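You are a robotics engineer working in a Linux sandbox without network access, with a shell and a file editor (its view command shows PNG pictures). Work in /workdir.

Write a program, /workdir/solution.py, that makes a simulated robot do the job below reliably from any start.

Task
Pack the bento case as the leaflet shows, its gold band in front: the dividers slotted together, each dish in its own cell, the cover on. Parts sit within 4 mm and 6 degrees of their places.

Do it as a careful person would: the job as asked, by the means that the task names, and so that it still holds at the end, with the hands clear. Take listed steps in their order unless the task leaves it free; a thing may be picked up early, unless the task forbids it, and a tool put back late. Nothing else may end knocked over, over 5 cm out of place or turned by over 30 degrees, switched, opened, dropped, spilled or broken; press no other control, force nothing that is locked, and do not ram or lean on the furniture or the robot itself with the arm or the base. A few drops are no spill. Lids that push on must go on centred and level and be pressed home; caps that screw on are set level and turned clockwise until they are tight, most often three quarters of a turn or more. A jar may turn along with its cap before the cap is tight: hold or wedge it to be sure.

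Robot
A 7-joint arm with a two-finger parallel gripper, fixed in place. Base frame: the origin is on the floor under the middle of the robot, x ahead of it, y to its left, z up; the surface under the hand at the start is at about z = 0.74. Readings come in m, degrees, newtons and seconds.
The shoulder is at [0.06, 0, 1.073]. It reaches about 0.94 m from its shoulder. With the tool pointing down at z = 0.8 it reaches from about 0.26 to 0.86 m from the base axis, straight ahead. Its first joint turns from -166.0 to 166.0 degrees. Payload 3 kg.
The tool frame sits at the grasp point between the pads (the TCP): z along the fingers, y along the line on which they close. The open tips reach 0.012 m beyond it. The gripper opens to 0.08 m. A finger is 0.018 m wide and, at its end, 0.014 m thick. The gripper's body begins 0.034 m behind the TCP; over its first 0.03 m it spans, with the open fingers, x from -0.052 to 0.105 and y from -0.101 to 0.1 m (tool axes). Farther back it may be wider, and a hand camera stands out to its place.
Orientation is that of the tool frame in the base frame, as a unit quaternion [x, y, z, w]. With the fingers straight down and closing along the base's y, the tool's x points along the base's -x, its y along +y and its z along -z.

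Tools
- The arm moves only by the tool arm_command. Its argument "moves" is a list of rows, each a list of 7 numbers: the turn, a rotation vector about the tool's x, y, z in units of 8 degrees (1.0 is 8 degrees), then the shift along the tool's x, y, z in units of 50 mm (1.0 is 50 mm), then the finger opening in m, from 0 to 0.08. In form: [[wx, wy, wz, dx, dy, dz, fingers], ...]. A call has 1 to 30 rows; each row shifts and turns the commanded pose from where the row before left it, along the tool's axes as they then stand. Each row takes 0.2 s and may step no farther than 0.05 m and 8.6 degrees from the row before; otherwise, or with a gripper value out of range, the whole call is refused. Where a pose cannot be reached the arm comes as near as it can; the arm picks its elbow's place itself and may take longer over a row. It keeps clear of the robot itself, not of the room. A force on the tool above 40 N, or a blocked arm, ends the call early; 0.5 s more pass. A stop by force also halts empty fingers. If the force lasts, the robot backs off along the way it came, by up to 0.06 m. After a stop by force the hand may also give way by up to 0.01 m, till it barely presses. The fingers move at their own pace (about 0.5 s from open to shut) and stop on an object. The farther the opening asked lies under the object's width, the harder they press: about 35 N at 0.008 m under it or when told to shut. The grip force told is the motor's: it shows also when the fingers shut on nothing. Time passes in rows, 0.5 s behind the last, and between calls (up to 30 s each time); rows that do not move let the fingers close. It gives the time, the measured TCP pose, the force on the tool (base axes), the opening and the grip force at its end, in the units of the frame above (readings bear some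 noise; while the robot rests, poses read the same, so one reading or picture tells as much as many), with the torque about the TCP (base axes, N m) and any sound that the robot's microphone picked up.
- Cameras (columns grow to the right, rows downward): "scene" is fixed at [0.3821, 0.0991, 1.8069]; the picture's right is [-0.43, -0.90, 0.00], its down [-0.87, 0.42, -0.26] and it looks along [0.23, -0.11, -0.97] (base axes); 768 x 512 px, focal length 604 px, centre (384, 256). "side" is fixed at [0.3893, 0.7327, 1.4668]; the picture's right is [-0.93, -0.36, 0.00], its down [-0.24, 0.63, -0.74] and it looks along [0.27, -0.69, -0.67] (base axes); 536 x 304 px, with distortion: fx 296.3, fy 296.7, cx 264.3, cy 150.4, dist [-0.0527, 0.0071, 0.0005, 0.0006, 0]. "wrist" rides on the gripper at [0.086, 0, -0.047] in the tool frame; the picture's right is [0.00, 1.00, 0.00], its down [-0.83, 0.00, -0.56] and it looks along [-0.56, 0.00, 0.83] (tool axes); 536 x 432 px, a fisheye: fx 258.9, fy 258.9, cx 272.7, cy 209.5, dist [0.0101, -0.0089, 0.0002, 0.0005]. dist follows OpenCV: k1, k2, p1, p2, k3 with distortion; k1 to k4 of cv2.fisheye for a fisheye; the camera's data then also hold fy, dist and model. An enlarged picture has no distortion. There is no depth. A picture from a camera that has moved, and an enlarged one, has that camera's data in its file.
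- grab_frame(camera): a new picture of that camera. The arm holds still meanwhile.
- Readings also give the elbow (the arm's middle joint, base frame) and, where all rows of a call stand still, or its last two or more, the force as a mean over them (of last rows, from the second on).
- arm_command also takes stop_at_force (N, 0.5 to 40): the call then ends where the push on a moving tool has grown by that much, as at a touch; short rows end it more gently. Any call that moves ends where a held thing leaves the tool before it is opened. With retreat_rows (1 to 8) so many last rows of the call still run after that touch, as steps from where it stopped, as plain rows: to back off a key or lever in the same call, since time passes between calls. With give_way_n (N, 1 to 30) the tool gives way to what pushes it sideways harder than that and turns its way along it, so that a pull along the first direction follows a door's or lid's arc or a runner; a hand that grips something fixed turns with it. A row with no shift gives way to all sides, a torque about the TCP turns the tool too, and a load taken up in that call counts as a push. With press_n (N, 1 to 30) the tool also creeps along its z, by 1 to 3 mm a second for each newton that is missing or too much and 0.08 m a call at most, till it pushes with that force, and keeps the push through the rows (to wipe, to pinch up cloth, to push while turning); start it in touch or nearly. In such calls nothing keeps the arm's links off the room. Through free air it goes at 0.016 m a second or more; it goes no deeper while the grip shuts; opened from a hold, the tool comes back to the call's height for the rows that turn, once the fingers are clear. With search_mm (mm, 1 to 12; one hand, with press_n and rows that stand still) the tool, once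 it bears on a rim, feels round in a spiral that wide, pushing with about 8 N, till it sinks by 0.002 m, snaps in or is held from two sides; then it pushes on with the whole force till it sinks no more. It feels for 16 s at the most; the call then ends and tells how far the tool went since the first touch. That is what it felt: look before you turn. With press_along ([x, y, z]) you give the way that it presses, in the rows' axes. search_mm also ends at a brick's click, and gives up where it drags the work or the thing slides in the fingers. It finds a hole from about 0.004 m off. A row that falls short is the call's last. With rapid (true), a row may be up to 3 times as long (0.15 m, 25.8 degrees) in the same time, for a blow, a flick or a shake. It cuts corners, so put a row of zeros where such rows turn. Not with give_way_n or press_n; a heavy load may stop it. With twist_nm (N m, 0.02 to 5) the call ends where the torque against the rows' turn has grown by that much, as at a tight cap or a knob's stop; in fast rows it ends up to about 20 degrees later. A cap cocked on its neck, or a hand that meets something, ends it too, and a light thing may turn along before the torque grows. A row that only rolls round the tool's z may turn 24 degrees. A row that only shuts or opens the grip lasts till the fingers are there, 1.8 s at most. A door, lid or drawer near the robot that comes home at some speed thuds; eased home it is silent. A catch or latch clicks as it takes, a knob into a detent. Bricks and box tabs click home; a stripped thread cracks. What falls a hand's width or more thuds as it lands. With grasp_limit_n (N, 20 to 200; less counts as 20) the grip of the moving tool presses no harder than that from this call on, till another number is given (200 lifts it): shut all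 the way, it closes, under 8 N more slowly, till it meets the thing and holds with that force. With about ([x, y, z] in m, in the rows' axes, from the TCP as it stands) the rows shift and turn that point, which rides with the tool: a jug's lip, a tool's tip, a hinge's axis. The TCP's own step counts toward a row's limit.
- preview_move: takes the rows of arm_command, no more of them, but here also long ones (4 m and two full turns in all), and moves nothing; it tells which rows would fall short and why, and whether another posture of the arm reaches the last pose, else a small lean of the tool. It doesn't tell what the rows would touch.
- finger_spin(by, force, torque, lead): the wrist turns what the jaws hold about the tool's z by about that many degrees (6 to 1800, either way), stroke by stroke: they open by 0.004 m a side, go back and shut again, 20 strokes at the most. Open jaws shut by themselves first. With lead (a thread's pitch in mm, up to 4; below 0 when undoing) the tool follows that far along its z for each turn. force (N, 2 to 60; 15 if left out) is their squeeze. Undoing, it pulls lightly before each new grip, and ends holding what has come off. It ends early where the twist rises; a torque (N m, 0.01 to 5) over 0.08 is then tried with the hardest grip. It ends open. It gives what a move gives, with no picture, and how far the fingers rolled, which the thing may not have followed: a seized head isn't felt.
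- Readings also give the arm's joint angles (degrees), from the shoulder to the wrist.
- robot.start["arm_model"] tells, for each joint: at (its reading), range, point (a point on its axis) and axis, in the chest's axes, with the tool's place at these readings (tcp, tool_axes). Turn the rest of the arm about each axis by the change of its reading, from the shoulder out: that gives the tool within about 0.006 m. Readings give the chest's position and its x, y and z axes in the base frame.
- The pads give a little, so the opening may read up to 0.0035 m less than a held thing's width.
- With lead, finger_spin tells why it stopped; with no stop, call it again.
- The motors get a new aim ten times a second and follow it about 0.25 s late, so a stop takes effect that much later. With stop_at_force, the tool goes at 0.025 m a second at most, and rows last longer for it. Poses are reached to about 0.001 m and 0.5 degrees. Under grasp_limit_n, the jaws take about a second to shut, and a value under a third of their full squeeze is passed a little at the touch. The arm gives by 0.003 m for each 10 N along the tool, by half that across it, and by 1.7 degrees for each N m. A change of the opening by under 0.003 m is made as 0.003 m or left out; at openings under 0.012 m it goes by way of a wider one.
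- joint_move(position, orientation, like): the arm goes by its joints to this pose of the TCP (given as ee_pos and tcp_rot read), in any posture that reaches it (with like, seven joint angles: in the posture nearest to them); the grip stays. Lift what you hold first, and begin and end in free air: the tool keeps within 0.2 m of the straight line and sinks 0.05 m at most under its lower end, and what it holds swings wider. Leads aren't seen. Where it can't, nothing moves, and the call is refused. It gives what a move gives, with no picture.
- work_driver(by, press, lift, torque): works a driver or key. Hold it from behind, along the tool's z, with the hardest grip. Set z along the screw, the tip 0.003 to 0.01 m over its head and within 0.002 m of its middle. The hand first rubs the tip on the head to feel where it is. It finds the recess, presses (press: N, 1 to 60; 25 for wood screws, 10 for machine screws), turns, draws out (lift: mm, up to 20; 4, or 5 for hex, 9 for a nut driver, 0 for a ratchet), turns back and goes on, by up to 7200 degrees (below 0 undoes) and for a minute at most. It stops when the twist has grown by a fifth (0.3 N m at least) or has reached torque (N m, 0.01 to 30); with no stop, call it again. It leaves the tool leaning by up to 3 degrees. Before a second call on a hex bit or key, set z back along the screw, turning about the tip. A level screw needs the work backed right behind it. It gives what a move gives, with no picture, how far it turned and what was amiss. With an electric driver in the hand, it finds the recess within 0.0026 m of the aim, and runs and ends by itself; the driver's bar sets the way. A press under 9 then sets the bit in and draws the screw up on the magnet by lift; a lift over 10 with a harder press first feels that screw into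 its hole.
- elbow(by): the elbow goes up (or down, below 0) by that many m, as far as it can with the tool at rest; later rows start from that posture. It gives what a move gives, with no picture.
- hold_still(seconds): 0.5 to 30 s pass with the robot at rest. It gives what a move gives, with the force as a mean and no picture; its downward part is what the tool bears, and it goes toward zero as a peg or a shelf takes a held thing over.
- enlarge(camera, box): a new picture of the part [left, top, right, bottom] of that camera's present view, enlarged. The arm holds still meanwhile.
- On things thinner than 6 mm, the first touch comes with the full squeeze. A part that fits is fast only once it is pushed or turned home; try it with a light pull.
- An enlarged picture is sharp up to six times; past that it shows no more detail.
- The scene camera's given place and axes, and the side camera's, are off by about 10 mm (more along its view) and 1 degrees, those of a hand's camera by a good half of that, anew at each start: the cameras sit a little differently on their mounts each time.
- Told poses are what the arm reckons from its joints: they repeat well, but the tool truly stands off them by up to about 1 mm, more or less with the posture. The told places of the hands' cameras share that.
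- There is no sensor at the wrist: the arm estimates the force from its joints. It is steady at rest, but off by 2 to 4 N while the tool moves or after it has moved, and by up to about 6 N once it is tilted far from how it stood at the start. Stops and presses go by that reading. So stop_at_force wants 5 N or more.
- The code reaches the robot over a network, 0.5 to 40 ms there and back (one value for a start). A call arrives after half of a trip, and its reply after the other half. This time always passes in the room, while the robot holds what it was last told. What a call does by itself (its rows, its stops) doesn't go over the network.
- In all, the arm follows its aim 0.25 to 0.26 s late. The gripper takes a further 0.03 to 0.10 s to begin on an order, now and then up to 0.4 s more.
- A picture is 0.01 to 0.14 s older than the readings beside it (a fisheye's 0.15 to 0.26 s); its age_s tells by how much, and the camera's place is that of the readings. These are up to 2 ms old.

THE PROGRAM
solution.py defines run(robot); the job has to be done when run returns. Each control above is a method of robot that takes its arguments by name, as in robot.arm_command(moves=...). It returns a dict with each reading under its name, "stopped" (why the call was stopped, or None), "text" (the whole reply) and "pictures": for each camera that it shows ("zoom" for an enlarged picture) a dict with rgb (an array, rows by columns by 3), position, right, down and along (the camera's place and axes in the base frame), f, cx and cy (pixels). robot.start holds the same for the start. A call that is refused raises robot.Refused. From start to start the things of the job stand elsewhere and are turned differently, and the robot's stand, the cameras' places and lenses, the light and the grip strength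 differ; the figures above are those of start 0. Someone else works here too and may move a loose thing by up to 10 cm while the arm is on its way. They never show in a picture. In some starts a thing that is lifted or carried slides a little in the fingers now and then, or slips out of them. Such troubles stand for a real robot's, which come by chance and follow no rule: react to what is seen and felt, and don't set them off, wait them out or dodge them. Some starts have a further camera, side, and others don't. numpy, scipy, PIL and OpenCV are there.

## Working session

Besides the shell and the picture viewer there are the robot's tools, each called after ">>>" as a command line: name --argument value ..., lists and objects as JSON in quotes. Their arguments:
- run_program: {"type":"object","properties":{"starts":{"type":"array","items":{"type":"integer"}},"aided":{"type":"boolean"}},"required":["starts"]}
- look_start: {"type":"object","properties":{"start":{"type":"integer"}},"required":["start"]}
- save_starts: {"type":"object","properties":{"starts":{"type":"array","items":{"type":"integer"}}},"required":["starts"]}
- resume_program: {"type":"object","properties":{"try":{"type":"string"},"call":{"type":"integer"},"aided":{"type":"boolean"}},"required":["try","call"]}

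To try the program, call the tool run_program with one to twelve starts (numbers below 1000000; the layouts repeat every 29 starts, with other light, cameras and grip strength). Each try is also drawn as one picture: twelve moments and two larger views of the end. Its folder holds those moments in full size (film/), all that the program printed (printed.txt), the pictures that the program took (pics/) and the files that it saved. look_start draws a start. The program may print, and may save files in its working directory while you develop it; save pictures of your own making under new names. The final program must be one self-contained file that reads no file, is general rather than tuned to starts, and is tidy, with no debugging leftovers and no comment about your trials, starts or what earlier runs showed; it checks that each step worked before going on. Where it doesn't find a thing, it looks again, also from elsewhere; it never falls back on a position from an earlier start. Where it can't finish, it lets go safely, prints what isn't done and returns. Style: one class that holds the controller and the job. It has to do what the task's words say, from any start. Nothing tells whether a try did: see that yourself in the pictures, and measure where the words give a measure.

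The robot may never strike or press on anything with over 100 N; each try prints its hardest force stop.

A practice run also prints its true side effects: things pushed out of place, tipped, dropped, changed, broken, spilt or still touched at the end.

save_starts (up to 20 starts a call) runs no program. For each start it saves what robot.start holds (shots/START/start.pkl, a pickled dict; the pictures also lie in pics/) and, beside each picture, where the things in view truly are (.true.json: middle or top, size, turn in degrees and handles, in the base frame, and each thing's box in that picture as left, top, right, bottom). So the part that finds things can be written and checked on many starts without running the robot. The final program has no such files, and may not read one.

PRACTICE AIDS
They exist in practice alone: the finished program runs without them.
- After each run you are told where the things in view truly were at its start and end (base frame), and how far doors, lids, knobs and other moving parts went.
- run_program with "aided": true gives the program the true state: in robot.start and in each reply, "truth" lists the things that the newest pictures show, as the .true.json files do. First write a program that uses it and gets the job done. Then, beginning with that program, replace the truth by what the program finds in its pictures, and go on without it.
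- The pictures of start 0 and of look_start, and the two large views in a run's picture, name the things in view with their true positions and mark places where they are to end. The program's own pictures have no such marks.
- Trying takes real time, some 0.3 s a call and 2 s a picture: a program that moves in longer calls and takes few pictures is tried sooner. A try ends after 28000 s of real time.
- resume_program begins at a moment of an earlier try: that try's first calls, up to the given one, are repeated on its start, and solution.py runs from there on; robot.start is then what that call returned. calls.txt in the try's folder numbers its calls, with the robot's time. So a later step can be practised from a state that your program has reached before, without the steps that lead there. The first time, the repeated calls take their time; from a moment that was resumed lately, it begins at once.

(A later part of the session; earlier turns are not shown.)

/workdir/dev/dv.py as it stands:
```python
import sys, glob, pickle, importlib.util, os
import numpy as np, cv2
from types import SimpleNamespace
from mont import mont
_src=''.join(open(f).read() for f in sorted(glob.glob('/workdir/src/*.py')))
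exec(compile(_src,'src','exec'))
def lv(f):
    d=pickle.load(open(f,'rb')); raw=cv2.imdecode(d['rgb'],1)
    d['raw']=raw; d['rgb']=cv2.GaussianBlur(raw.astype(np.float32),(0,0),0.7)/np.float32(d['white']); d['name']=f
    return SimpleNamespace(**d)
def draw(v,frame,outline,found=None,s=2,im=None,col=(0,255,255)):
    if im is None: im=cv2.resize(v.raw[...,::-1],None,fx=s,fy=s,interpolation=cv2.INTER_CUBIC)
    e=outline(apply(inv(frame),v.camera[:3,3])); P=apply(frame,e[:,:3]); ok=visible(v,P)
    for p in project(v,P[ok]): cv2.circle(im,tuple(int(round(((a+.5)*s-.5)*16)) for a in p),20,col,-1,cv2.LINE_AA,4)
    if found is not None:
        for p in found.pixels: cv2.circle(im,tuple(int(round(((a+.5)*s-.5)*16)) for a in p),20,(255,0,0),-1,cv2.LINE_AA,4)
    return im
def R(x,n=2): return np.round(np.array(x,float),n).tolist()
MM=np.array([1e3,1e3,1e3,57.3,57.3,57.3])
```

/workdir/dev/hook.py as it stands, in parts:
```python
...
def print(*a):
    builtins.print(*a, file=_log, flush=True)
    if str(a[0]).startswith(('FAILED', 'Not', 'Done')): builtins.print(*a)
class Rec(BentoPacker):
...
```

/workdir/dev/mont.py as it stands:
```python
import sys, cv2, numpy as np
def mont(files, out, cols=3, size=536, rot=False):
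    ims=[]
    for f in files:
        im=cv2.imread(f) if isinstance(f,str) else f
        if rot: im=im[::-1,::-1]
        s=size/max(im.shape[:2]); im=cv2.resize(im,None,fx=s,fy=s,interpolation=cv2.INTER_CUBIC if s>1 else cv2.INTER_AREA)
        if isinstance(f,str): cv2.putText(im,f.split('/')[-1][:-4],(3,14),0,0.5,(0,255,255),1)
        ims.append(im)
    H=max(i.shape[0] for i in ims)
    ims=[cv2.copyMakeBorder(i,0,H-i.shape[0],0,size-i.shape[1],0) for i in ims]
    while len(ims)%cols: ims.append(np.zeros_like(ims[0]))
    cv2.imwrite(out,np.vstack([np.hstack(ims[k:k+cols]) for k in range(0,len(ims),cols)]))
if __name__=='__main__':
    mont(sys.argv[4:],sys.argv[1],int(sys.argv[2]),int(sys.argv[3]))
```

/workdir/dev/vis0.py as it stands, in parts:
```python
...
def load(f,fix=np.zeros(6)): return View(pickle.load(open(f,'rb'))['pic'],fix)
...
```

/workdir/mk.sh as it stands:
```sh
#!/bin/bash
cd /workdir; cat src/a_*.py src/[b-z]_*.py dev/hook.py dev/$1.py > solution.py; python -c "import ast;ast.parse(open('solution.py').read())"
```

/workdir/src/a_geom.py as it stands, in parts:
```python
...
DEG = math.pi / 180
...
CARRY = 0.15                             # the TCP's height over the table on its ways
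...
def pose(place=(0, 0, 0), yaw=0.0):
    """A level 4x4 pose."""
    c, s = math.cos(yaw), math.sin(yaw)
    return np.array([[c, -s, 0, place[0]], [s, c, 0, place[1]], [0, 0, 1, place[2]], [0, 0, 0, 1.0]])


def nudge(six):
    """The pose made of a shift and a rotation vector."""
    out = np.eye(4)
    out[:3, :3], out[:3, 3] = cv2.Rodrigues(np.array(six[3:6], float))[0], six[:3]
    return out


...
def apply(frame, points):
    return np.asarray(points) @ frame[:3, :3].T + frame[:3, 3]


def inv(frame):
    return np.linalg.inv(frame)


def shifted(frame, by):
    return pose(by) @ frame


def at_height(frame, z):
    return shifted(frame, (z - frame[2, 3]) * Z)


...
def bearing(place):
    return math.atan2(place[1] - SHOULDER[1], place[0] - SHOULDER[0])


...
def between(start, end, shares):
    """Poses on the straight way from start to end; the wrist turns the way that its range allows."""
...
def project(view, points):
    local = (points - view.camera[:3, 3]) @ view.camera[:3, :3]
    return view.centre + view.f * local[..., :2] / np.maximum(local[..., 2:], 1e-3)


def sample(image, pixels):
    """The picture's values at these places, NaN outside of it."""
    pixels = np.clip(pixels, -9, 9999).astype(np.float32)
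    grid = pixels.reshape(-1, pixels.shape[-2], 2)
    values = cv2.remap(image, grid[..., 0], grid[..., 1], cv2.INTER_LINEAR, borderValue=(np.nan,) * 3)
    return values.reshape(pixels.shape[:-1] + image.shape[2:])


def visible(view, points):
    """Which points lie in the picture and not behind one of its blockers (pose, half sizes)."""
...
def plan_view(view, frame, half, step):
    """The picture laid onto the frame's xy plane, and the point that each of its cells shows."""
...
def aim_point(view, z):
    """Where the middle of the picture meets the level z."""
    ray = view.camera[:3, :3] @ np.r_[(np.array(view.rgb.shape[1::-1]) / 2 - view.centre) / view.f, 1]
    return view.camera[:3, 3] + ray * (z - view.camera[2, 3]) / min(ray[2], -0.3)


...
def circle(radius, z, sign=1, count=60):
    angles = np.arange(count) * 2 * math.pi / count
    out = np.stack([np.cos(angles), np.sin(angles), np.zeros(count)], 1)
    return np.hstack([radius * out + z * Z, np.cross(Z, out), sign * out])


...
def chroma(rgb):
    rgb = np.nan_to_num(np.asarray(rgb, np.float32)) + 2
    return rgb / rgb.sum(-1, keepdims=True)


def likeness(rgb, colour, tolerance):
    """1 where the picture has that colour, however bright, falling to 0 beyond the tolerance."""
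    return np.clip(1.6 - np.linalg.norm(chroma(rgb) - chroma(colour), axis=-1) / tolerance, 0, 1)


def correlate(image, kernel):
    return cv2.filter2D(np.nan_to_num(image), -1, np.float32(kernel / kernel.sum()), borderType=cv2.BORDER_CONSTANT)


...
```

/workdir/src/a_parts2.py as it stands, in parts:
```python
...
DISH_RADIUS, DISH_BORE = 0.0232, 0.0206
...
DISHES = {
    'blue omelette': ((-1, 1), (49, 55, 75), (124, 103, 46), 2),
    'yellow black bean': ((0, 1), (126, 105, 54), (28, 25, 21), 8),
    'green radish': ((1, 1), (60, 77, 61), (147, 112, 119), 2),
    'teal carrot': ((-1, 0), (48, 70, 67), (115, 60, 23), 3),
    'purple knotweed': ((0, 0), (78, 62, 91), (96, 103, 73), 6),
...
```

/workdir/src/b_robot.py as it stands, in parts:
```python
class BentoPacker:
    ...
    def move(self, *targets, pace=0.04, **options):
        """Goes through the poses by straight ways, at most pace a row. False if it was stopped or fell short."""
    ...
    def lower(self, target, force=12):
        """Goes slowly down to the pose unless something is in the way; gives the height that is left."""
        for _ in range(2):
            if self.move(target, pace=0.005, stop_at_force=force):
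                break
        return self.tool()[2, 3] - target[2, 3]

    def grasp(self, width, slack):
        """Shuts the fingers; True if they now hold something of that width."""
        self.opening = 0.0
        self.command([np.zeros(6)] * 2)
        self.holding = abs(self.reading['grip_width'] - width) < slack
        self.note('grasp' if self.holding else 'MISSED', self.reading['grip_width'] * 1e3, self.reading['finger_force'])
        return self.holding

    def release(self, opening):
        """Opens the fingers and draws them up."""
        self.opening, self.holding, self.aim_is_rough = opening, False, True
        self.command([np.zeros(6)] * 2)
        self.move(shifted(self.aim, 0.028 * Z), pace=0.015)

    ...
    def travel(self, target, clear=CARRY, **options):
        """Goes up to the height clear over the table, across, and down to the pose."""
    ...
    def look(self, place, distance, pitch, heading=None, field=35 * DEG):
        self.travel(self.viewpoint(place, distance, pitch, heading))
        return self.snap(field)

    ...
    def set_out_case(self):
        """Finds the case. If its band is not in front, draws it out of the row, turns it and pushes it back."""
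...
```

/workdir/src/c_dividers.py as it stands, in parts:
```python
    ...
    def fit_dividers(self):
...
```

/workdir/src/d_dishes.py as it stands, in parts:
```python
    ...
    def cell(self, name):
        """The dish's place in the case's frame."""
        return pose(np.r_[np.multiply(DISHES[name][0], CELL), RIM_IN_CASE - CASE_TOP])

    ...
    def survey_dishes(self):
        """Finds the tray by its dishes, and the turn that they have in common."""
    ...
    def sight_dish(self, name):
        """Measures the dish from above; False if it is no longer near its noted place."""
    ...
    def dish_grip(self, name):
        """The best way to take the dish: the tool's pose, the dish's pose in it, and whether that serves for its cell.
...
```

```bash
cd /workdir; python - <<'E'
import json
for t in json.load(open('shots/0/pics/000_scene.true.json')) if False else []: pass
import glob
f=glob.glob('shots/0/**/*scene*.true.json',recursive=True)+glob.glob('pics/*scene*.true.json')
print(f[:2])
d=json.load(open(f[0]))
for t in (d if isinstance(d,list) else d.get('things',d)): print({k:v for k,v in t.items() if k not in('box',)})
E
grep -n "45[5-9]\.\|46[0-5]\." runs/033_start139/calls.txt | cut -c1-160; cd dev; python - <<'E'
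from dv import *
v=lv('/workdir/runs/033_start139/v070_end.pkl'); w=lv('/workdir/runs/033_start139/v064_teal.pkl')
ims=[]
for u in (v,w):
    p=project(u,np.array([.574,.287,.764])).astype(int); x=max(0,p[0]-60);y=max(0,p[1]-60)
    ims.append(cv2.resize(u.raw[y:y+120,x:x+120,::-1],(600,600),interpolation=cv2.INTER_CUBIC))
mont(ims,'/workdir/tmp/a.png',2,600)
E
```

```text
['shots/0/pics/000_scene.true.json']
{'name': 'bento case', 'centre': [0.633, -0.018, 0.756], 'size': [0.21, 0.195, 0.032], 'yaw': -95.0, 'tilt': 0, 'foot_top_z': [0.74, 0.772]}
{'name': 'long green divider', 'centre': [0.698, 0.395, 0.761], 'size': [0.186, 0.004, 0.024], 'yaw': -2.0, 'tilt': 0, 'foot_top_z': [0.749, 0.773]}
{'name': 'short pale divider', 'centre': [0.699, 0.449, 0.761], 'size': [0.171, 0.004, 0.024], 'yaw': -2.0, 'tilt': 0, 'foot_top_z': [0.749, 0.773]}
{'name': 'long green divider', 'centre': [0.697, 0.368, 0.761], 'size': [0.186, 0.004, 0.024], 'yaw': -2.0, 'tilt': 0, 'foot_top_z': [0.749, 0.773]}
{'name': 'short pale divider', 'centre': [0.699, 0.422, 0.761], 'size': [0.171, 0.004, 0.024], 'yaw': -2.0, 'tilt': 0, 'foot_top_z': [0.749, 0.773]}
{'name': 'clear cover', 'centre': [0.68, 0.227, 0.79], 'size': [0.205, 0.19, 0.082], 'yaw': 174.0, 'tilt': 0, 'foot_top_z': [0.749, 0.831]}
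{'name': 'blue omelette dish', 'centre': [0.659, -0.363, 0.764], 'size': [0.047, 0.047, 0.045], 'yaw': -91.0, 'tilt': 0, 'foot_top_z': [0.741, 0.786]}
{'name': 'yellow black bean dish', 'centre': [0.735, -0.208, 0.764], 'size': [0.047, 0.047, 0.045], 'yaw': -91.0, 'tilt': 0, 'foot_top_z': [0.741, 0.786]}
{'name': 'green radish dish', 'centre': [0.586, -0.283, 0.764], 'size': [0.047, 0.047, 0.045], 'yaw': -91.0, 'tilt': 0, 'foot_top_z': [0.741, 0.786]}
{'name': 'teal carrot dish', 'centre': [0.733, -0.364, 0.764], 'size': [0.047, 0.047, 0.045], 'yaw': -91.0, 'tilt': 0, 'foot_top_z': [0.741, 0.786]}
{'name': 'purple knotweed dish', 'centre': [0.587, -0.205, 0.764], 'size': [0.047, 0.047, 0.045], 'yaw': -91.0, 'tilt': 0, 'foot_top_z': [0.741, 0.786]}
{'name': 'white pork dish', 'centre': [0.734, -0.286, 0.764], 'size': [0.047, 0.047, 0.045], 'yaw': -91.0, 'tilt': 0, 'foot_top_z': [0.741, 0.786]}
{'name': 'pink soy bean dish', 'centre': [0.585, -0.361, 0.764], 'size': [0.047, 0.047, 0.045], 'yaw': -91.0, 'tilt': 0, 'foot_top_z': [0.741, 0.786]}
{'name': 'brown rice dish', 'centre': [0.661, -0.207, 0.764], 'size': [0.047, 0.047, 0.045], 'yaw': -91.0, 'tilt': 0, 'foot_top_z': [0.741, 0.786]}
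{'name': 'orange plum dish', 'centre': [0.66, -0.285, 0.764], 'size': [0.047, 0.047, 0.045], 'yaw': -91.0, 'tilt': 0, 'foot_top_z': [0.741, 0.786]}
{'name': 'divider board', 'centre': [0.695, 0.299, 0.749], 'size': [0.35, 0.22, 0.018], 'yaw': -92.0, 'tilt': 0, 'foot_top_z': [0.74, 0.758]}
332:332 455.0 s arm_command
333:333 456.3 s arm_command
334:334 457.8 s arm_command
335:335 459.1 s arm_command
336:336 460.2 s arm_command
337:337 461.0 s joint_move
338:338 462.1 s arm_command
339:339 463.6 s hold_still
340:340 463.6 s enlarge
341:341 465.4 s arm_command
```

View /workdir/tmp/a.png

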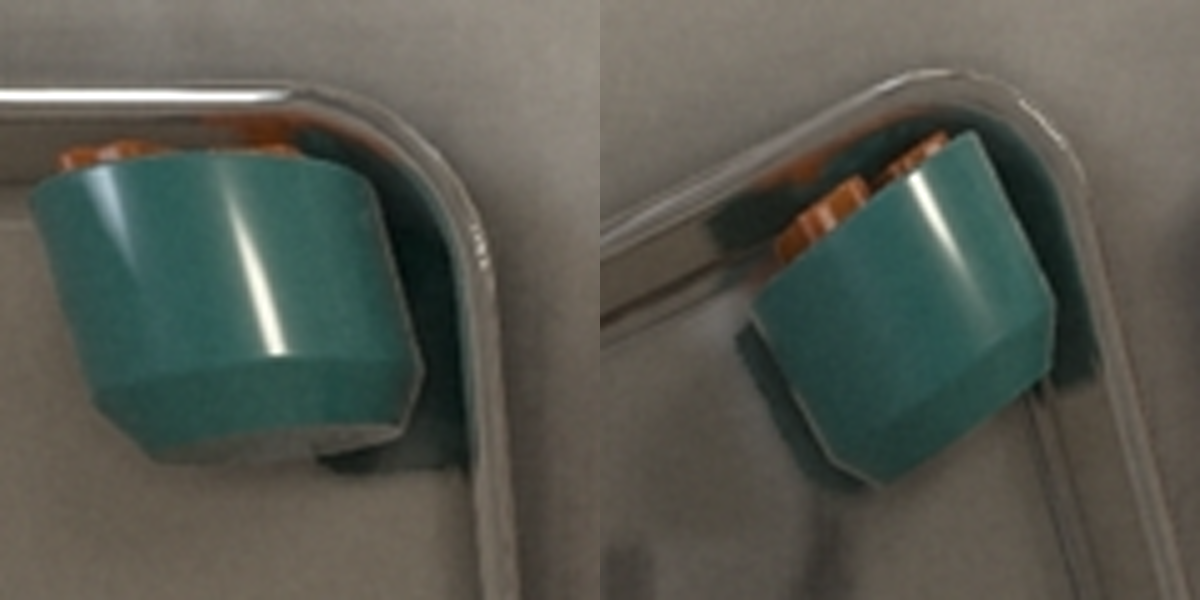

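```bash
cd /workdir; cat > dev/drop.py <<'E'
def run(robot):
    b = Rec(robot); rng = np.random.default_rng(int(robot.start['ee_pos'][0] * 1e4))
    b.set_out_case(); b.fit_dividers(); b.survey_dishes()
    names = list(rng.permutation(list(DISHES)))
    if 'white pork' not in names[:5]: names[4] = 'white pork'
    for k, name in enumerate(names[:5]):
        b.tag = 'pre'
        try:
            b.opening = 0.056
            b.travel(at_height(b.dish_grip(name)[0], b.table + CARRY))
            if not b.sight_dish(name): continue
            take, held, _ = b.dish_grip(name)
            b.travel(shifted(take, 0.024 * Z)); b.lower(take)
            if not b.grasp(2 * DISH_RADIUS, 0.005): continue
            del b.dishes[name]
            b.move(at_height(b.aim, b.table + CARRY))
            to = at_height(b.case @ b.cell(name) @ inv(held), b.table + CARRY)
            share = rng.uniform(0.1, 0.4) if k else rng.uniform(0.7, 1)
            b.move(between(b.aim, to, [share])[0] @ nudge([0, 0, 0, 0, rng.uniform(-.5, .3), 0]))
        except (b.Slipped, RuntimeError): pass
        b.release(0.08)
        b.tag = 'wide' + name.split()[0]
        b.look(np.r_[b.aim[:2, 3], b.table + 0.03], 0.36, 22 * DEG)
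        t = [t for t in b._truth if t['name'].startswith(name)]
        print('DROP', name, t)
        if t and t[0]['tilt'] > 5:
            b.tag = 'near' + name.split()[0]
            c = np.array(t[0]['centre']) + rng.normal(0, 0.005, 3)
            for turn, pitch in ((0, 30), (-60, 20), (70, 25), (0, 0)):
                b.look(c, 0.22, pitch * DEG, bearing(c) + turn * DEG)
E
./mk.sh drop
```

```text
(no output)
```

>>> run_program --starts '[146,147,148,149,150,151]' --aided true

```text
start 146: the program ran to its end; ended at 331 s after 231 calls; force stops 0; side effects: none; picture: runs/034_start146/film.png
truly, at the start (base frame, m): bento case middle [0.537, 0.46, 0.756], turned -45.0 degrees; long green divider middle [0.252, 0.745, 0.761], turned 51.0 degrees; short pale divider middle [0.21, 0.779, 0.761], turned 51.0 degrees; long green divider middle [0.273, 0.728, 0.761], turned 51.0 degrees; short pale divider middle [0.231, 0.762, 0.761], turned 51.0 degrees; clear cover middle [0.377, 0.644, 0.79], turned -39.0 degrees; blue omelette dish middle [0.79, 0.207, 0.764], turned -54.0 degrees; yellow black bean dish middle [0.759, 0.377, 0.764], turned -54.0 degrees; green radish dish middle [0.684, 0.227, 0.764], turned -54.0 degrees; teal carrot dish middle [0.85, 0.25, 0.764], turned -54.0 degrees; purple knotweed dish middle [0.638, 0.291, 0.764], turned -54.0 degrees; white pork dish middle [0.804, 0.314, 0.764], turned -54.0 degrees; pink soy bean dish middle [0.73, 0.164, 0.764], turned -54.0 degrees; brown rice dish middle [0.699, 0.334, 0.764], turned -54.0 degrees; orange plum dish middle [0.744, 0.27, 0.764], turned -54.0 degrees
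truly, at the end (base frame, m): bento case middle [0.539, 0.459, 0.756], turned -45.0 degrees; long green divider middle [0.519, 0.439, 0.76], turned 135.0 degrees; short pale divider middle [0.561, 0.438, 0.76], turned 45.0 degrees; long green divider middle [0.559, 0.479, 0.76], turned 135.0 degrees; short pale divider middle [0.518, 0.481, 0.76], turned 45.0 degrees; clear cover middle [0.377, 0.644, 0.79], turned -39.0 degrees; blue omelette dish middle [0.79, 0.208, 0.764], turned -54.0 degrees; yellow black bean dish middle [0.681, 0.42, 0.764], turned -144.0 degrees; green radish dish middle [0.685, 0.228, 0.764], turned -56.0 degrees; teal carrot dish middle [0.85, 0.25, 0.764], turned -54.0 degrees; purple knotweed dish middle [0.645, 0.306, 0.764], turned -44.0 degrees; white pork dish middle [0.621, 0.365, 0.78], turned -65.0 degrees; pink soy bean dish middle [0.637, 0.259, 0.768], turned -61.0 degrees; brown rice dish middle [0.699, 0.333, 0.764], turned -54.0 degrees; orange plum dish middle [0.729, 0.288, 0.764], turned -52.0 degrees; square steel tray middle [0.744, 0.27, 0.75], turned -54.0 degrees

start 147: the program ran to its end; ended at 349 s after 243 calls; force stops 0; side effects: none; picture: runs/034_start147/film.png
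truly, at the start (base frame, m): bento case middle [0.647, -0.071, 0.756], turned -87.0 degrees; long green divider middle [0.707, 0.343, 0.761], turned -1.0 degrees; short pale divider middle [0.708, 0.397, 0.761], turned -1.0 degrees; long green divider middle [0.707, 0.316, 0.761], turned -1.0 degrees; short pale divider middle [0.708, 0.37, 0.761], turned -1.0 degrees; clear cover middle [0.705, 0.182, 0.79], turned -91.0 degrees; blue omelette dish middle [0.659, -0.421, 0.764], turned -86.0 degrees; yellow black bean dish middle [0.723, -0.261, 0.764], turned -86.0 degrees; green radish dish middle [0.58, -0.348, 0.764], turned -86.0 degrees; teal carrot dish middle [0.733, -0.416, 0.764], turned -86.0 degrees; purple knotweed dish middle [0.575, -0.27, 0.764], turned -86.0 degrees; white pork dish middle [0.728, -0.339, 0.764], turned -86.0 degrees; pink soy bean dish middle [0.585, -0.426, 0.764], turned -86.0 degrees; brown rice dish middle [0.649, -0.265, 0.764], turned -86.0 degrees; orange plum dish middle [0.661, -0.327, 0.764], turned -171.0 degrees; divider board middle [0.706, 0.247, 0.749], turned -91.0 degrees
truly, at the end (base frame, m): bento case middle [0.647, -0.074, 0.756], turned -87.0 degrees; long green divider middle [0.619, -0.075, 0.76], turned 93.0 degrees; short pale divider middle [0.649, -0.105, 0.76], turned 3.0 degrees; long green divider middle [0.675, -0.073, 0.76], turned 93.0 degrees; short pale divider middle [0.646, -0.044, 0.76], turned 3.0 degrees; clear cover middle [0.705, 0.179, 0.79], turned -91.0 degrees; blue omelette dish middle [0.659, -0.421, 0.764], turned -86.0 degrees; yellow black bean dish middle [0.737, -0.257, 0.764], turned -109.0 degrees; green radish dish middle [0.58, -0.351, 0.764], turned -85.0 degrees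; teal carrot dish middle [0.692, -0.285, 0.764], turned -89.0 degrees; purple knotweed dish middle [0.592, -0.076, 0.77], turned -171.0 degrees; white pork dish middle [0.736, -0.192, 0.783], turned -14.0 degrees; pink soy bean dish middle [0.605, -0.245, 0.765], turned -6.0 degrees; brown rice dish middle [0.649, -0.265, 0.764], turned -87.0 degrees; orange plum dish middle [0.661, -0.327, 0.764], turned -171.0 degrees; square steel tray middle [0.654, -0.343, 0.75], turned -86.0 degrees

start 148: the program ran to its end; ended at 374 s after 268 calls; force stops 0; side effects: none; picture: runs/034_start148/film.png
truly, at the start (base frame, m): bento case middle [0.604, -0.008, 0.756], turned -91.0 degrees; long green divider middle [0.615, 0.396, 0.761], turned -2.0 degrees; short pale divider middle [0.617, 0.45, 0.761], turned -2.0 degrees; long green divider middle [0.614, 0.369, 0.761], turned -2.0 degrees; short pale divider middle [0.616, 0.423, 0.761], turned -2.0 degrees; clear cover middle [0.609, 0.235, 0.79], turned -92.0 degrees; blue omelette dish middle [0.617, -0.361, 0.764], turned -82.0 degrees; yellow black bean dish middle [0.669, -0.196, 0.764], turned -82.0 degrees; green radish dish middle [0.533, -0.294, 0.764], turned -82.0 degrees; teal carrot dish middle [0.691, -0.351, 0.764], turned -82.0 degrees; purple knotweed dish middle [0.522, -0.217, 0.764], turned -82.0 degrees; white pork dish middle [0.68, -0.273, 0.764], turned -82.0 degrees; pink soy bean dish middle [0.544, -0.371, 0.764], turned -82.0 degrees; brown rice dish middle [0.595, -0.207, 0.764], turned -82.0 degrees; orange plum dish middle [0.606, -0.284, 0.764], turned -82.0 degrees; square steel tray middle [0.606, -0.284, 0.75], turned -82.0 degrees
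truly, at the end (base frame, m): bento case middle [0.608, -0.012, 0.756], turned -91.0 degrees; long green divider middle [0.581, -0.012, 0.76], turned 89.0 degrees; short pale divider middle [0.608, -0.042, 0.76], turned -1.0 degrees; long green divider middle [0.637, -0.013, 0.76], turned 89.0 degrees; short pale divider middle [0.609, 0.019, 0.76], turned -1.0 degrees; clear cover middle [0.609, 0.235, 0.79], turned -92.0 degrees; blue omelette dish middle [0.617, -0.366, 0.764], turned -84.0 degrees; yellow black bean dish middle [0.668, -0.196, 0.764], turned -82.0 degrees; green radish dish middle [0.534, -0.293, 0.764], turned -82.0 degrees; teal carrot dish middle [0.704, -0.356, 0.764], turned 124.0 degrees; purple knotweed dish middle [0.522, -0.217, 0.764], turned -82.0 degrees; white pork dish middle [0.674, -0.277, 0.764], turned 139.0 degrees; pink soy bean dish middle [0.553, 0.056, 0.772], turned 179.0 degrees; brown rice dish middle [0.579, -0.136, 0.776], turned -79.0 degrees; orange plum dish middle [0.647, -0.322, 0.765], turned -174.0 degrees; square steel tray middle [0.606, -0.284, 0.75], turned -82.0 degrees

start 149: the program ran to its end; ended at 306 s after 206 calls; force stops 0; side effects: none; picture: runs/034_start149/film.png
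truly, at the start (base frame, m): bento case middle [0.523, 0.456, 0.756], turned -45.0 degrees; long green divider middle [0.24, 0.735, 0.761], turned 44.0 degrees; short pale divider middle [0.203, 0.774, 0.761], turned 44.0 degrees; long green divider middle [0.259, 0.715, 0.761], turned 44.0 degrees; short pale divider middle [0.222, 0.754, 0.761], turned 44.0 degrees; clear cover middle [0.352, 0.619, 0.79], turned -46.0 degrees; blue omelette dish middle [0.79, 0.216, 0.764], turned -52.0 degrees; yellow black bean dish middle [0.751, 0.384, 0.764], turned -52.0 degrees; green radish dish middle [0.683, 0.231, 0.764], turned -52.0 degrees; teal carrot dish middle [0.848, 0.262, 0.764], turned -52.0 degrees; purple knotweed dish middle [0.635, 0.292, 0.764], turned -52.0 degrees; white pork dish middle [0.799, 0.323, 0.764], turned -52.0 degrees; pink soy bean dish middle [0.732, 0.17, 0.764], turned -52.0 degrees; brown rice dish middle [0.693, 0.338, 0.764], turned -52.0 degrees; orange plum dish middle [0.741, 0.277, 0.764], turned -52.0 degrees
truly, at the end (base frame, m): bento case middle [0.526, 0.458, 0.756], turned -45.0 degrees; long green divider middle [0.506, 0.438, 0.76], turned 135.0 degrees; short pale divider middle [0.547, 0.437, 0.76], turned 45.0 degrees; long green divider middle [0.545, 0.478, 0.76], turned 135.0 degrees; short pale divider middle [0.504, 0.48, 0.76], turned 45.0 degrees; clear cover middle [0.352, 0.619, 0.79], turned -46.0 degrees; blue omelette dish middle [0.825, 0.218, 0.765], turned -117.0 degrees; yellow black bean dish middle [0.731, 0.393, 0.764], turned -50.0 degrees; green radish dish middle [0.716, 0.228, 0.764], turned -51.0 degrees; teal carrot dish middle [0.854, 0.27, 0.764], turned -46.0 degrees; purple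 knotweed dish middle [0.635, 0.292, 0.764], turned -52.0 degrees; white pork dish middle [0.797, 0.335, 0.764], turned -47.0 degrees; pink soy bean dish middle [0.732, 0.17, 0.764], turned -52.0 degrees; brown rice dish middle [0.693, 0.338, 0.764], turned -52.0 degrees; orange plum dish middle [0.74, 0.279, 0.764], turned -52.0 degrees; square steel tray middle [0.741, 0.277, 0.75], turned -52.0 degrees

start 150: the program ran to its end; ended at 303 s after 220 calls; force stops 0; side effects: none; picture: runs/034_start150/film.png
truly, at the start (base frame, m): bento case middle [0.613, -0.115, 0.756], turned -88.0 degrees; long green divider middle [0.609, 0.298, 0.761], turned -5.0 degrees; short pale divider middle [0.614, 0.352, 0.761], turned -5.0 degrees; long green divider middle [0.606, 0.272, 0.761], turned -5.0 degrees; short pale divider middle [0.612, 0.325, 0.761], turned -5.0 degrees; clear cover middle [0.594, 0.138, 0.79], turned -95.0 degrees; blue omelette dish middle [0.602, -0.467, 0.764], turned -95.0 degrees; yellow black bean dish middle [0.69, -0.318, 0.764], turned -95.0 degrees; green radish dish middle [0.535, -0.382, 0.764], turned -95.0 degrees; teal carrot dish middle [0.676, -0.473, 0.764], turned -95.0 degrees; purple knotweed dish middle [0.542, -0.305, 0.764], turned -95.0 degrees; white pork dish middle [0.683, -0.396, 0.764], turned -95.0 degrees; pink soy bean dish middle [0.528, -0.46, 0.764], turned -95.0 degrees; brown rice dish middle [0.616, -0.311, 0.764], turned -95.0 degrees; orange plum dish middle [0.609, -0.389, 0.764], turned -95.0 degrees
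truly, at the end (base frame, m): bento case middle [0.616, -0.118, 0.756], turned -88.0 degrees; long green divider middle [0.644, -0.117, 0.76], turned 91.0 degrees; short pale divider middle [0.616, -0.087, 0.76], turned 2.0 degrees; long green divider middle [0.588, -0.119, 0.76], turned 91.0 degrees; short pale divider middle [0.617, -0.148, 0.76], turned 2.0 degrees; clear cover middle [0.594, 0.137, 0.79], turned -95.0 degrees; blue omelette dish middle [0.603, -0.466, 0.764], turned -95.0 degrees; yellow black bean dish middle [0.706, -0.309, 0.764], turned -92.0 degrees; green radish dish middle [0.536, -0.382, 0.764], turned -95.0 degrees; teal carrot dish middle [0.656, -0.315, 0.764], turned -168.0 degrees; purple knotweed dish middle [0.543, -0.305, 0.764], turned -95.0 degrees; white pork dish middle [0.676, -0.366, 0.764], turned -95.0 degrees; pink soy bean dish middle [0.53, -0.459, 0.764], turned -95.0 degrees; brown rice dish middle [0.603, -0.305, 0.764], turned -82.0 degrees; orange plum dish middle [0.593, -0.356, 0.764], turned -95.0 degrees; square steel tray middle [0.609, -0.389, 0.75], turned -95.0 degrees

start 151: the program ran to its end; ended at 355 s after 252 calls; force stops 0; side effects: bb omelette is still touched; picture: runs/034_start151/film.png
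truly, at the start (base frame, m): bento case middle [0.615, -0.159, 0.756], turned -87.0 degrees; long green divider middle [0.646, 0.248, 0.761], turned 0.0 degrees; short pale divider middle [0.646, 0.302, 0.761], turned 0.0 degrees; long green divider middle [0.646, 0.221, 0.761], turned 0.0 degrees; short pale divider middle [0.646, 0.275, 0.761], turned 0.0 degrees; clear cover middle [0.645, 0.087, 0.79], turned -90.0 degrees; blue omelette dish middle [0.626, -0.514, 0.764], turned -89.0 degrees; yellow black bean dish middle [0.698, -0.357, 0.764], turned -89.0 degrees; green radish dish middle [0.551, -0.437, 0.764], turned -89.0 degrees; teal carrot dish middle [0.7, -0.513, 0.764], turned -89.0 degrees; purple knotweed dish middle [0.55, -0.359, 0.764], turned -89.0 degrees; white pork dish middle [0.699, -0.435, 0.764], turned -89.0 degrees; pink soy bean dish middle [0.552, -0.515, 0.764], turned -89.0 degrees; brown rice dish middle [0.624, -0.358, 0.764], turned -89.0 degrees; orange plum dish middle [0.625, -0.436, 0.764], turned -89.0 degrees; divider board middle [0.646, 0.152, 0.749], turned -90.0 degrees
truly, at the end (base frame, m): bento case middle [0.616, -0.162, 0.756], turned -87.0 degrees; long green divider middle [0.588, -0.163, 0.76], turned 93.0 degrees; short pale divider middle [0.617, -0.192, 0.76], turned 3.0 degrees; long green divider middle [0.644, -0.16, 0.76], turned 93.0 degrees; short pale divider middle [0.614, -0.13, 0.76], turned 3.0 degrees; clear cover middle [0.646, 0.086, 0.79], turned -90.0 degrees; blue omelette dish middle [0.626, -0.515, 0.764], turned -87.0 degrees; yellow black bean dish middle [0.7, -0.352, 0.764], turned -86.0 degrees; green radish dish middle [0.746, -0.25, 0.764], turned 107.0 degrees; teal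 carrot dish middle [0.706, -0.536, 0.765], turned -167.0 degrees; purple knotweed dish middle [0.55, -0.359, 0.764], turned -89.0 degrees; white pork dish middle [0.701, -0.475, 0.765], turned 31.0 degrees; pink soy bean dish middle [0.553, -0.515, 0.764], turned -89.0 degrees; brown rice dish middle [0.633, -0.377, 0.764], turned 135.0 degrees; orange plum dish middle [0.625, -0.436, 0.764], turned -89.0 degrees; square steel tray middle [0.625, -0.436, 0.75], turned -89.0 degrees
```

```bash
cd /workdir; grep -h DROP runs/034_*/log.txt | sed -E "s/\[\{'name.*'centre': (\[[^]]*\]).*'yaw': ([-0-9.]*), 'tilt': ([0-9]*).*/\1 \2 \3/"; cd dev; python - <<'E'
from dv import *
ims=[]
for d in sorted(glob.glob('/workdir/runs/034_*')):
    fs=sorted(glob.glob(d+'/v*_near*.pkl'))
    for f in fs[0::4]:
        im=lv(f).raw[90:446,90:446,::-1].copy(); cv2.putText(im,d[-3:]+f.split('/')[-1][1:-4],(3,16),0,.6,(255,0,255),2); ims.append(im)
mont(ims,'/workdir/tmp/a.png',5,320)
E
```

```text
DROP white pork [0.621, 0.365, 0.78] -64.0 52
DROP pink soy bean [0.637, 0.259, 0.768] -60.0 59
DROP yellow black bean [0.681, 0.42, 0.764] -144.0 90
DROP orange plum [0.729, 0.288, 0.764] -52.0 0
DROP purple knotweed [0.592, -0.076, 0.77] -171.0 180
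DROP yellow black bean [0.737, -0.256, 0.764] -109.0 0
DROP pink soy bean [0.605, -0.245, 0.765] -5.0 90
DROP teal carrot [0.692, -0.285, 0.764] -89.0 0
DROP white pork [0.736, -0.192, 0.783] -14.0 118
DROP pink soy bean [0.553, 0.055, 0.771] 179.0 90
DROP white pork [0.677, -0.28, 0.764] 128.0 180
DROP orange plum [0.646, -0.322, 0.764] -174.0 90
DROP teal carrot [0.704, -0.356, 0.764] 124.0 180
DROP brown rice [0.579, -0.136, 0.776] -79.0 39
DROP yellow black bean [0.731, 0.393, 0.764] -50.0 0
DROP blue omelette [0.827, 0.221, 0.764] -115.0 90
DROP white pork [0.797, 0.335, 0.764] -47.0 0
DROP brown rice [0.616, -0.313, 0.764] -93.0 0
DROP orange plum [0.593, -0.356, 0.764] -95.0 0
DROP yellow black bean [0.706, -0.31, 0.764] -90.0 0
DROP white pork [0.672, -0.362, 0.764] -94.0 0
DROP teal carrot [0.656, -0.315, 0.764] -168.0 90
DROP green radish [0.746, -0.25, 0.764] 107.0 90
DROP teal carrot [0.706, -0.536, 0.764] -167.0 90
DROP white pork [0.668, -0.491, 0.764] 31.0 90
DROP brown rice [0.633, -0.377, 0.764] 135.0 180
```

View /workdir/tmp/a.png

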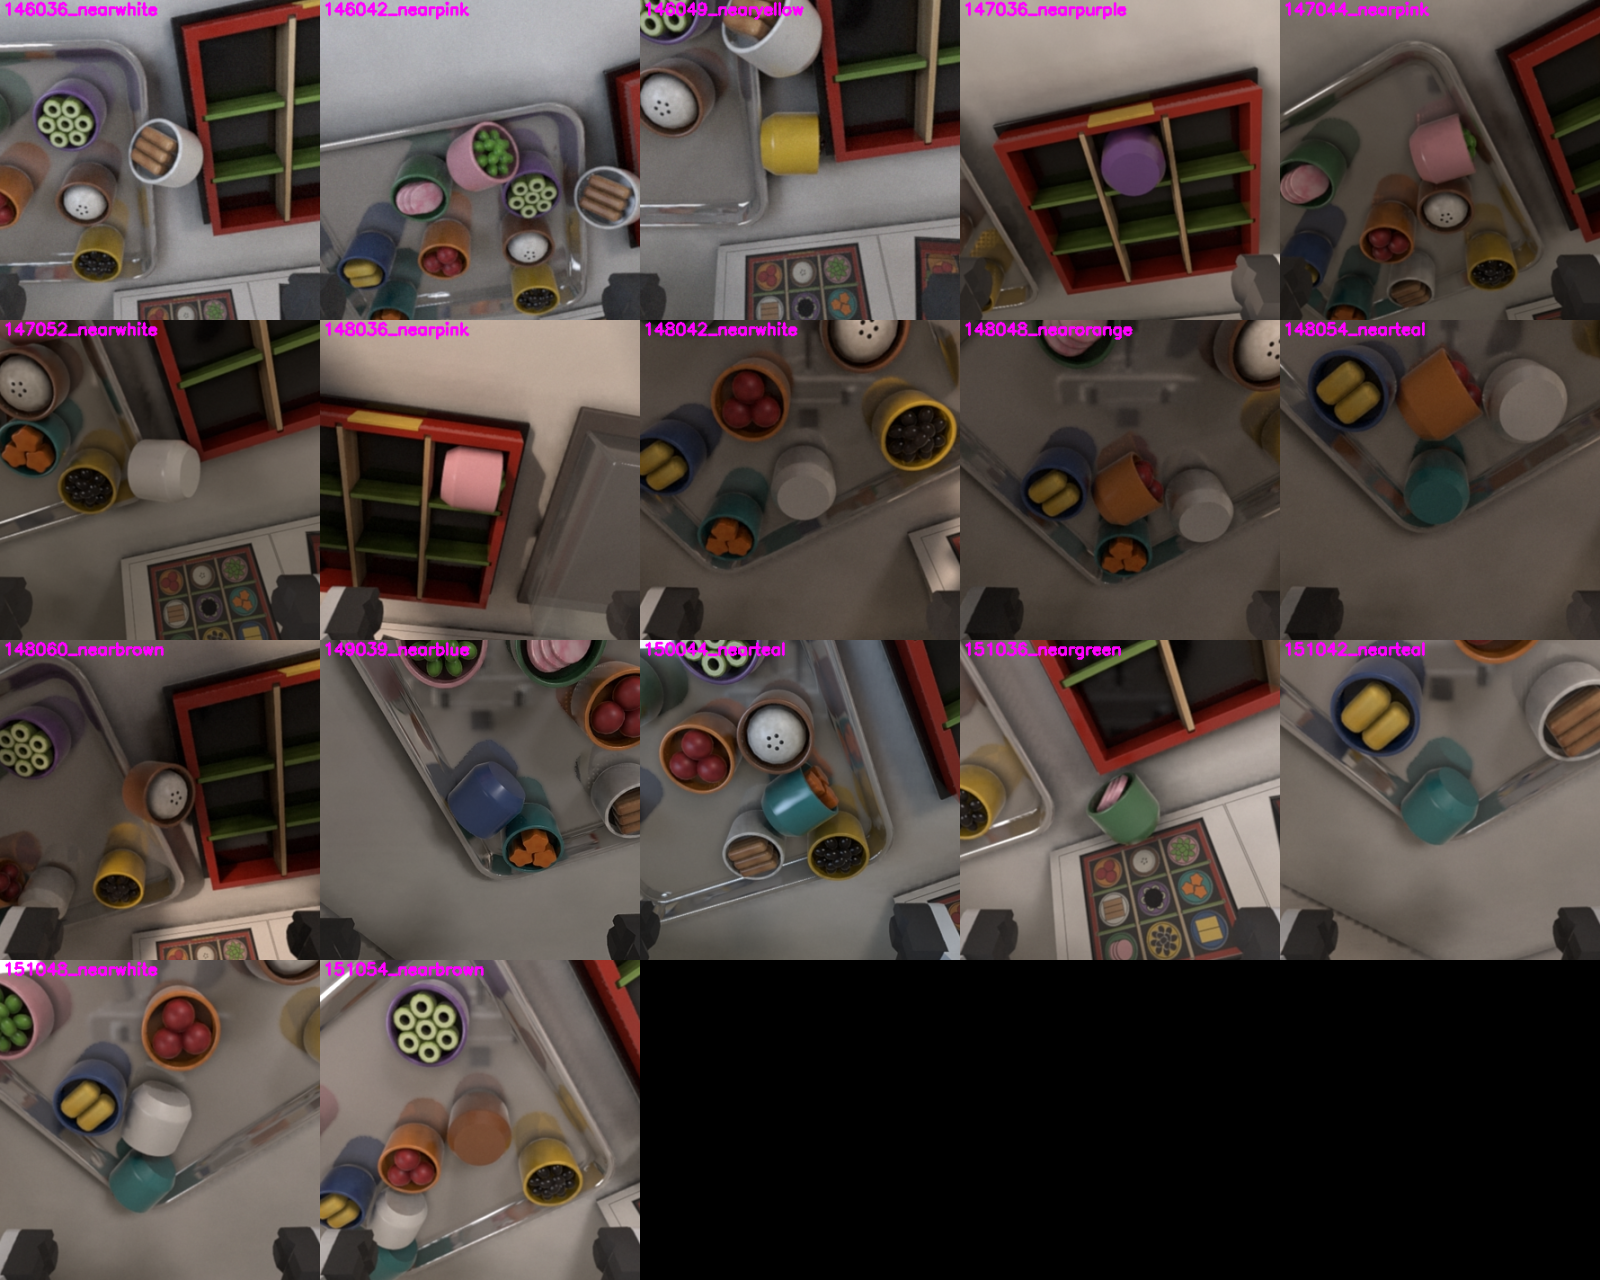

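```bash
cd /workdir/dev; cat > n2.py <<'E'
from dv import *
S={}
for f in sorted(glob.glob('/workdir/runs/034_*/v*_near*.pkl')+glob.glob('/workdir/runs/034_*/v*_wide*.pkl')):
    v=lv(f)
    for t in v.truth:
        n=t['name'][:-5]
        if n not in DISHES: continue
        c=np.array(t['centre'])
        if t['tilt']==0:
            e=v.camera[:3,3]-c; 
            if np.hypot(*e[:2])<.35*e[2]: continue
            C=circle(DISH_RADIUS,.008); C=C[C[:,6:8]@e[:2]>.6*np.hypot(*e[:2])]; P=c+C[:,:3]; k='up'
        elif t['tilt']==180: P=c+circle(.008,.022)[:,:3]; k='foot'
        elif t['tilt']==90: P=c+circle(.006,.023)[:,:3]; k='side'
        else: continue
        if not visible(v,P).all(): continue
        S.setdefault((n,k),[]).append(np.median(sample(v.rgb,project(v,P)),0))
for (n,k),c in sorted(S.items()):
    c=np.array(c); print(n,k,len(c),R(np.median(c,0),0),R(np.median(chroma(c),0),3),R(np.percentile(np.linalg.norm(chroma(c)-np.median(chroma(c),0),axis=1),80),3),'rim',R(chroma(DISHES[n][1]),3))
E
python n2.py
```

```text
blue omelette side 6 [44.0, 54.0, 80.0] [0.251, 0.304, 0.445] 0.005 rim [0.276, 0.308, 0.416]
blue omelette up 49 [42.0, 49.0, 66.0] [0.263, 0.308, 0.43] 0.035 rim [0.276, 0.308, 0.416]
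brown rice foot 5 [105.0, 74.0, 53.0] [0.456, 0.315, 0.23] 0.019 rim [0.423, 0.317, 0.26]
brown rice up 43 [70.0, 51.0, 42.0] [0.42, 0.316, 0.264] 0.042 rim [0.423, 0.317, 0.26]
green radish side 11 [68.0, 97.0, 72.0] [0.288, 0.405, 0.308] 0.014 rim [0.304, 0.387, 0.309]
green radish up 35 [40.0, 51.0, 40.0] [0.311, 0.383, 0.305] 0.028 rim [0.304, 0.387, 0.309]
orange plum side 13 [83.0, 51.0, 24.0] [0.515, 0.322, 0.162] 0.016 rim [0.479, 0.317, 0.204]
orange plum up 46 [98.0, 70.0, 44.0] [0.478, 0.316, 0.206] 0.057 rim [0.479, 0.317, 0.204]
pink soy bean side 17 [117.0, 84.0, 90.0] [0.399, 0.29, 0.31] 0.006 rim [0.392, 0.298, 0.31]
pink soy bean up 21 [124.0, 90.0, 93.0] [0.403, 0.294, 0.305] 0.013 rim [0.392, 0.298, 0.31]
purple knotweed foot 10 [79.0, 57.0, 97.0] [0.339, 0.246, 0.415] 0.007 rim [0.338, 0.27, 0.392]
purple knotweed up 27 [71.0, 64.0, 75.0] [0.347, 0.285, 0.364] 0.033 rim [0.338, 0.27, 0.392]
teal carrot foot 5 [26.0, 50.0, 51.0] [0.204, 0.39, 0.406] 0.008 rim [0.262, 0.377, 0.361]
teal carrot side 16 [50.0, 87.0, 87.0] [0.225, 0.387, 0.388] 0.033 rim [0.262, 0.377, 0.361]
teal carrot up 38 [35.0, 47.0, 46.0] [0.241, 0.386, 0.379] 0.052 rim [0.262, 0.377, 0.361]
white pork foot 17 [92.0, 91.0, 91.0] [0.334, 0.333, 0.333] 0.003 rim [0.34, 0.334, 0.326]
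white pork side 7 [148.0, 147.0, 144.0] [0.338, 0.334, 0.327] 0.001 rim [0.34, 0.334, 0.326]
white pork up 29 [89.0, 86.0, 79.0] [0.343, 0.334, 0.322] 0.01 rim [0.34, 0.334, 0.326]
yellow black bean side 6 [164.0, 136.0, 48.0] [0.467, 0.389, 0.144] 0.008 rim [0.44, 0.368, 0.192]
yellow black bean up 65 [104.0, 85.0, 38.0] [0.453, 0.374, 0.174] 0.038 rim [0.44, 0.368, 0.192]
```

```bash
cd /workdir; cat > src/a_parts2b.py <<'E'


# A dish that has fallen may lie any way. Its frame then lies in its middle, so far under the rim.
DISH_MIDDLE = 0.018
DISH_HULL = np.vstack([circle(radius, DISH_MIDDLE - depth, count=24)
                       for radius, depth in ((DISH_RADIUS, 0), (DISH_RADIUS, 0.029), (0.017, 0.04))])[:, :3]
DISH_WALL = np.vstack([circle(DISH_RADIUS, DISH_MIDDLE - depth, count=24) for depth in (0.003, 0.011, 0.019, 0.027)])
DISH_DISC = np.vstack([circle(radius, 0, count=12) for radius in (0.005, 0.01, 0.014)])[:, :3]


def like_dish(view, rgb, name):
    """How much these colours are like the dish's wall, given how bright the picture is."""
    rim = np.array(DISHES[name][1], float)
    shade = np.log((np.nan_to_num(rgb).mean(-1) + 1) / rim.mean() * 115 / np.median(view.rgb[::20, ::20]))
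    return likeness(rgb, 1.3 * rim - 0.3 * rim.mean(), 0.035) * np.clip(3 - 3 * np.abs(shade), 0, 1)


def fallen_score(view, name, dish):
    """How well the picture shows the dish in this pose, by its silhouette and its colours (1 is perfect)."""
    hull = cv2.convexHull(np.float32(project(view, apply(dish, DISH_HULL))))[:, 0]
    hull = np.vstack([hull, hull[:1]])
    run = np.r_[0, np.cumsum(np.hypot(*np.diff(hull, axis=0).T))]
    border = np.stack([np.interp(np.arange(60) / 60 * run[-1], run, column) for column in hull.T], 1)
    inside, outside = (np.log(sample(view.rgb, border + k * (border - border.mean(0))) + 10) for k in (-0.06, 0.06))
    step = np.nan_to_num(np.linalg.norm(inside - outside, axis=1))
    eye = apply(inv(dish), view.camera[:3, 3])
    eye /= np.linalg.norm(eye)
    wall, end = (sample(view.rgb, project(view, apply(dish, points))) for points in
                 (DISH_WALL[:, :3], DISH_DISC + (DISH_MIDDLE - 0.04 * (eye[2] < 0)) * Z))
    end = like_dish(view, end, name).mean() if eye[2] < 0 else likeness(end.mean(0), DISHES[name][2], 0.05)
    weights = np.r_[np.maximum(DISH_WALL[:, 6:] @ eye - 0.2, 0), 20 * abs(eye[2])]
    return np.mean(step / (step + 0.15)) * np.average(np.r_[like_dish(view, wall, name), end], weights=weights)


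def fit_fallen(views, name, place, tries):
    """The pose near that place in which the pictures show the dish best, and its score."""
    def cost(five, start):
        dish = shifted(start, 0.004 * five[:3]) @ nudge(np.r_[0, 0, 0, 0.25 * five[3:], 0])
        return 0.002 * five[:3] @ five[:3] - np.mean([fallen_score(view, name, dish) for view in views]), dish

    starts = [pose(place + up * Z, yaw * DEG) @ nudge([0, 0, 0, 0, tilt * DEG, 0])
              for up in (0, 0.012, 0.024) for tilt in (10, 50, 90, 130, 170) for yaw in range(0, 360, 30 + abs(tilt - 90) // 40 * 15)]
    found = []
    for start in sorted(starts, key=lambda start: cost(np.zeros(5), start)[0])[:tries]:
        best = minimize(lambda five: cost(five, start)[0], np.zeros(5), method='Nelder-Mead',
                        options={'initial_simplex': np.vstack([np.zeros(5), np.eye(5)]), 'xatol': 0.1, 'fatol': 0.003})
        found.append(cost(best.x, start))
    score, dish = min(found, key=lambda match: match[0])
    return dish, -score


def spot_fallen(view, name, level):
    """Spots of the dish's size and colour in the picture, the best first."""
    step = 0.002
    rgb, points = plan_view(view, pose(aim_point(view, level)), 0.34, step)
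    radius, angle = np.hypot(*np.mgrid[-16:17, -16:17]) * step, np.arctan2(*np.mgrid[-16:17, -16:17])
    slope = np.nan_to_num(np.linalg.norm(np.gradient(np.log(rgb + 10), axis=(0, 1)), axis=(0, 3)))
    edges = cv2.dilate(np.float32(slope / (slope + 0.08)), np.ones((3, 3)))
    around = [correlate(edges, (np.abs(radius - 0.024) < 0.003) & (np.cos(angle - turn) > 0.9)) for turn in np.arange(8) * 45 * DEG]
    score = correlate(np.float32(like_dish(view, rgb, name)), radius < 0.02) * np.mean(np.sort(around, 0)[:5], 0)
    peaks = (score == maximum_filter(score, 15)) & (score > 0.1)
    return points[peaks][np.argsort(-score[peaks])]
E
cd dev; cat > n3.py <<'E'
from dv import *
import time
ims=[]
for d in sorted(glob.glob('/workdir/runs/034_*')):
    for w in sorted(glob.glob(d+'/v*_wide*.pkl')):
        key=w.split('wide')[1][:-4]; name=[n for n in DISHES if n.startswith(key)][0]
        fs=sorted(glob.glob(d+f'/v*_near{key}.pkl'))
        if not fs: continue
        v=lv(w); T=[t for t in v.truth if t['name'].startswith(name)][0]; c=np.array(T['centre'])
        t0=time.time()
        P=spot_fallen(v,name,v.table+.024); ds=[np.hypot(*(p-c)[:2]) for p in P]
        k=int(np.argmin(ds)) if ds else -1
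        sc=[fit_fallen([v],name,p,3)[1] for p in P[:6]]
        t1=time.time()
        V=[lv(f) for f in fs]
        dish,s=fit_fallen(V[:3],name,P[k] if ds and ds[k]<.03 else c,8)
        print(d[-3:],name,T['tilt'],'rank',k,len(P),R(ds[k]*1e3,0) if ds else '',R(sc),'| near',R(s),R((dish[:3,3]-c)*1e3,0),R(math.acos(dish[2,2])/DEG,0),R([t1-t0,time.time()-t1],1))
        u=V[0]; im=u.raw[...,::-1].copy()
        for p in project(u,apply(dish,DISH_HULL)): cv2.circle(im,(int(p[0]),int(p[1])),1,(0,255,255),-1)
        p=project(u,c).astype(int); ims.append(im[max(0,p[1]-80):p[1]+80,max(0,p[0]-80):p[0]+80])
mont(ims,'/workdir/tmp/a.png',6,240)
E
python n3.py
```

```text
146 white pork 52 rank 5 81 18.0 [0.54, 0.55, 0.57, 0.61, 0.5, 0.61] | near 0.7 [3.0, 4.0, -10.0] 63.0 [1.1, 1.1]
146 pink soy bean 59 rank 0 5 11.0 [0.57, 0.46, 0.17, 0.13, 0.11] | near 0.72 [1.0, -0.0, -0.0] 62.0 [0.9, 1.4]
146 yellow black bean 90 rank 0 2 3.0 [0.71, 0.59] | near 0.59 [-0.0, -1.0, -2.0] 90.0 [0.4, 1.0]
147 purple knotweed 180 rank 0 1 5.0 [0.9] | near 0.8 [-0.0, -1.0, 3.0] 162.0 [0.3, 1.2]
147 pink soy bean 90 rank 0 2 3.0 [0.74, 0.53] | near 0.74 [-1.0, -0.0, -1.0] 92.0 [0.5, 1.1]
147 white pork 118 rank 4 89 9.0 [0.65, 0.61, 0.71, 0.56, 0.72, 0.37] | near 0.77 [-0.0, 1.0, -1.0] 117.0 [1.2, 2.1]
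148 pink soy bean 90 rank 0 6 4.0 [0.88, 0.22, 0.19, 0.14, 0.16, 0.1] | near 0.79 [-1.0, -0.0, 2.0] 88.0 [1.6, 1.0]
148 white pork 180 rank 0 72 8.0 [0.72, 0.57, 0.57, 0.55, 0.55, 0.52] | near 0.77 [1.0, -0.0, 1.0] 179.0 [1.0, 1.2]
148 orange plum 90 rank 0 2 10.0 [0.62, 0.15] | near 0.59 [-0.0, -3.0, -1.0] 163.0 [0.4, 1.1]
148 teal carrot 180 rank 0 1 12.0 [0.24] | near 0.25 [3.0, -1.0, -3.0] 135.0 [0.3, 1.1]
148 brown rice 39 rank 2 7 10.0 [0.49, 0.52, 0.78, 0.51, 0.17, 0.65] | near 0.68 [1.0, -1.0, -6.0] 20.0 [1.0, 1.2]
149 blue omelette 90 rank 0 1 8.0 [0.6] | near 0.59 [1.0, 1.0, -2.0] 93.0 [0.3, 1.1]
150 teal carrot 90 rank 0 1 8.0 [0.25] | near 0.28 [4.0, -4.0, 11.0] 155.0 [0.2, 1.0]
151 green radish 90 rank 0 1 13.0 [0.6] | near 0.58 [6.0, -0.0, -3.0] 164.0 [0.2, 1.0]
151 teal carrot 90 rank 0 1 9.0 [0.57] | near 0.54 [-1.0, -0.0, -1.0] 93.0 [0.2, 1.1]
151 white pork 90 rank 4 63 8.0 [0.61, 0.6, 0.59, 0.56, 0.74, 0.71] | near 0.76 [-0.0, 0.0, 1.0] 90.0 [1.1, 1.2]
151 brown rice 180 rank 0 3 8.0 [0.61, 0.56, 0.45] | near 0.57 [-2.0, -1.0, 1.0] 174.0 [0.6, 1.0]
```

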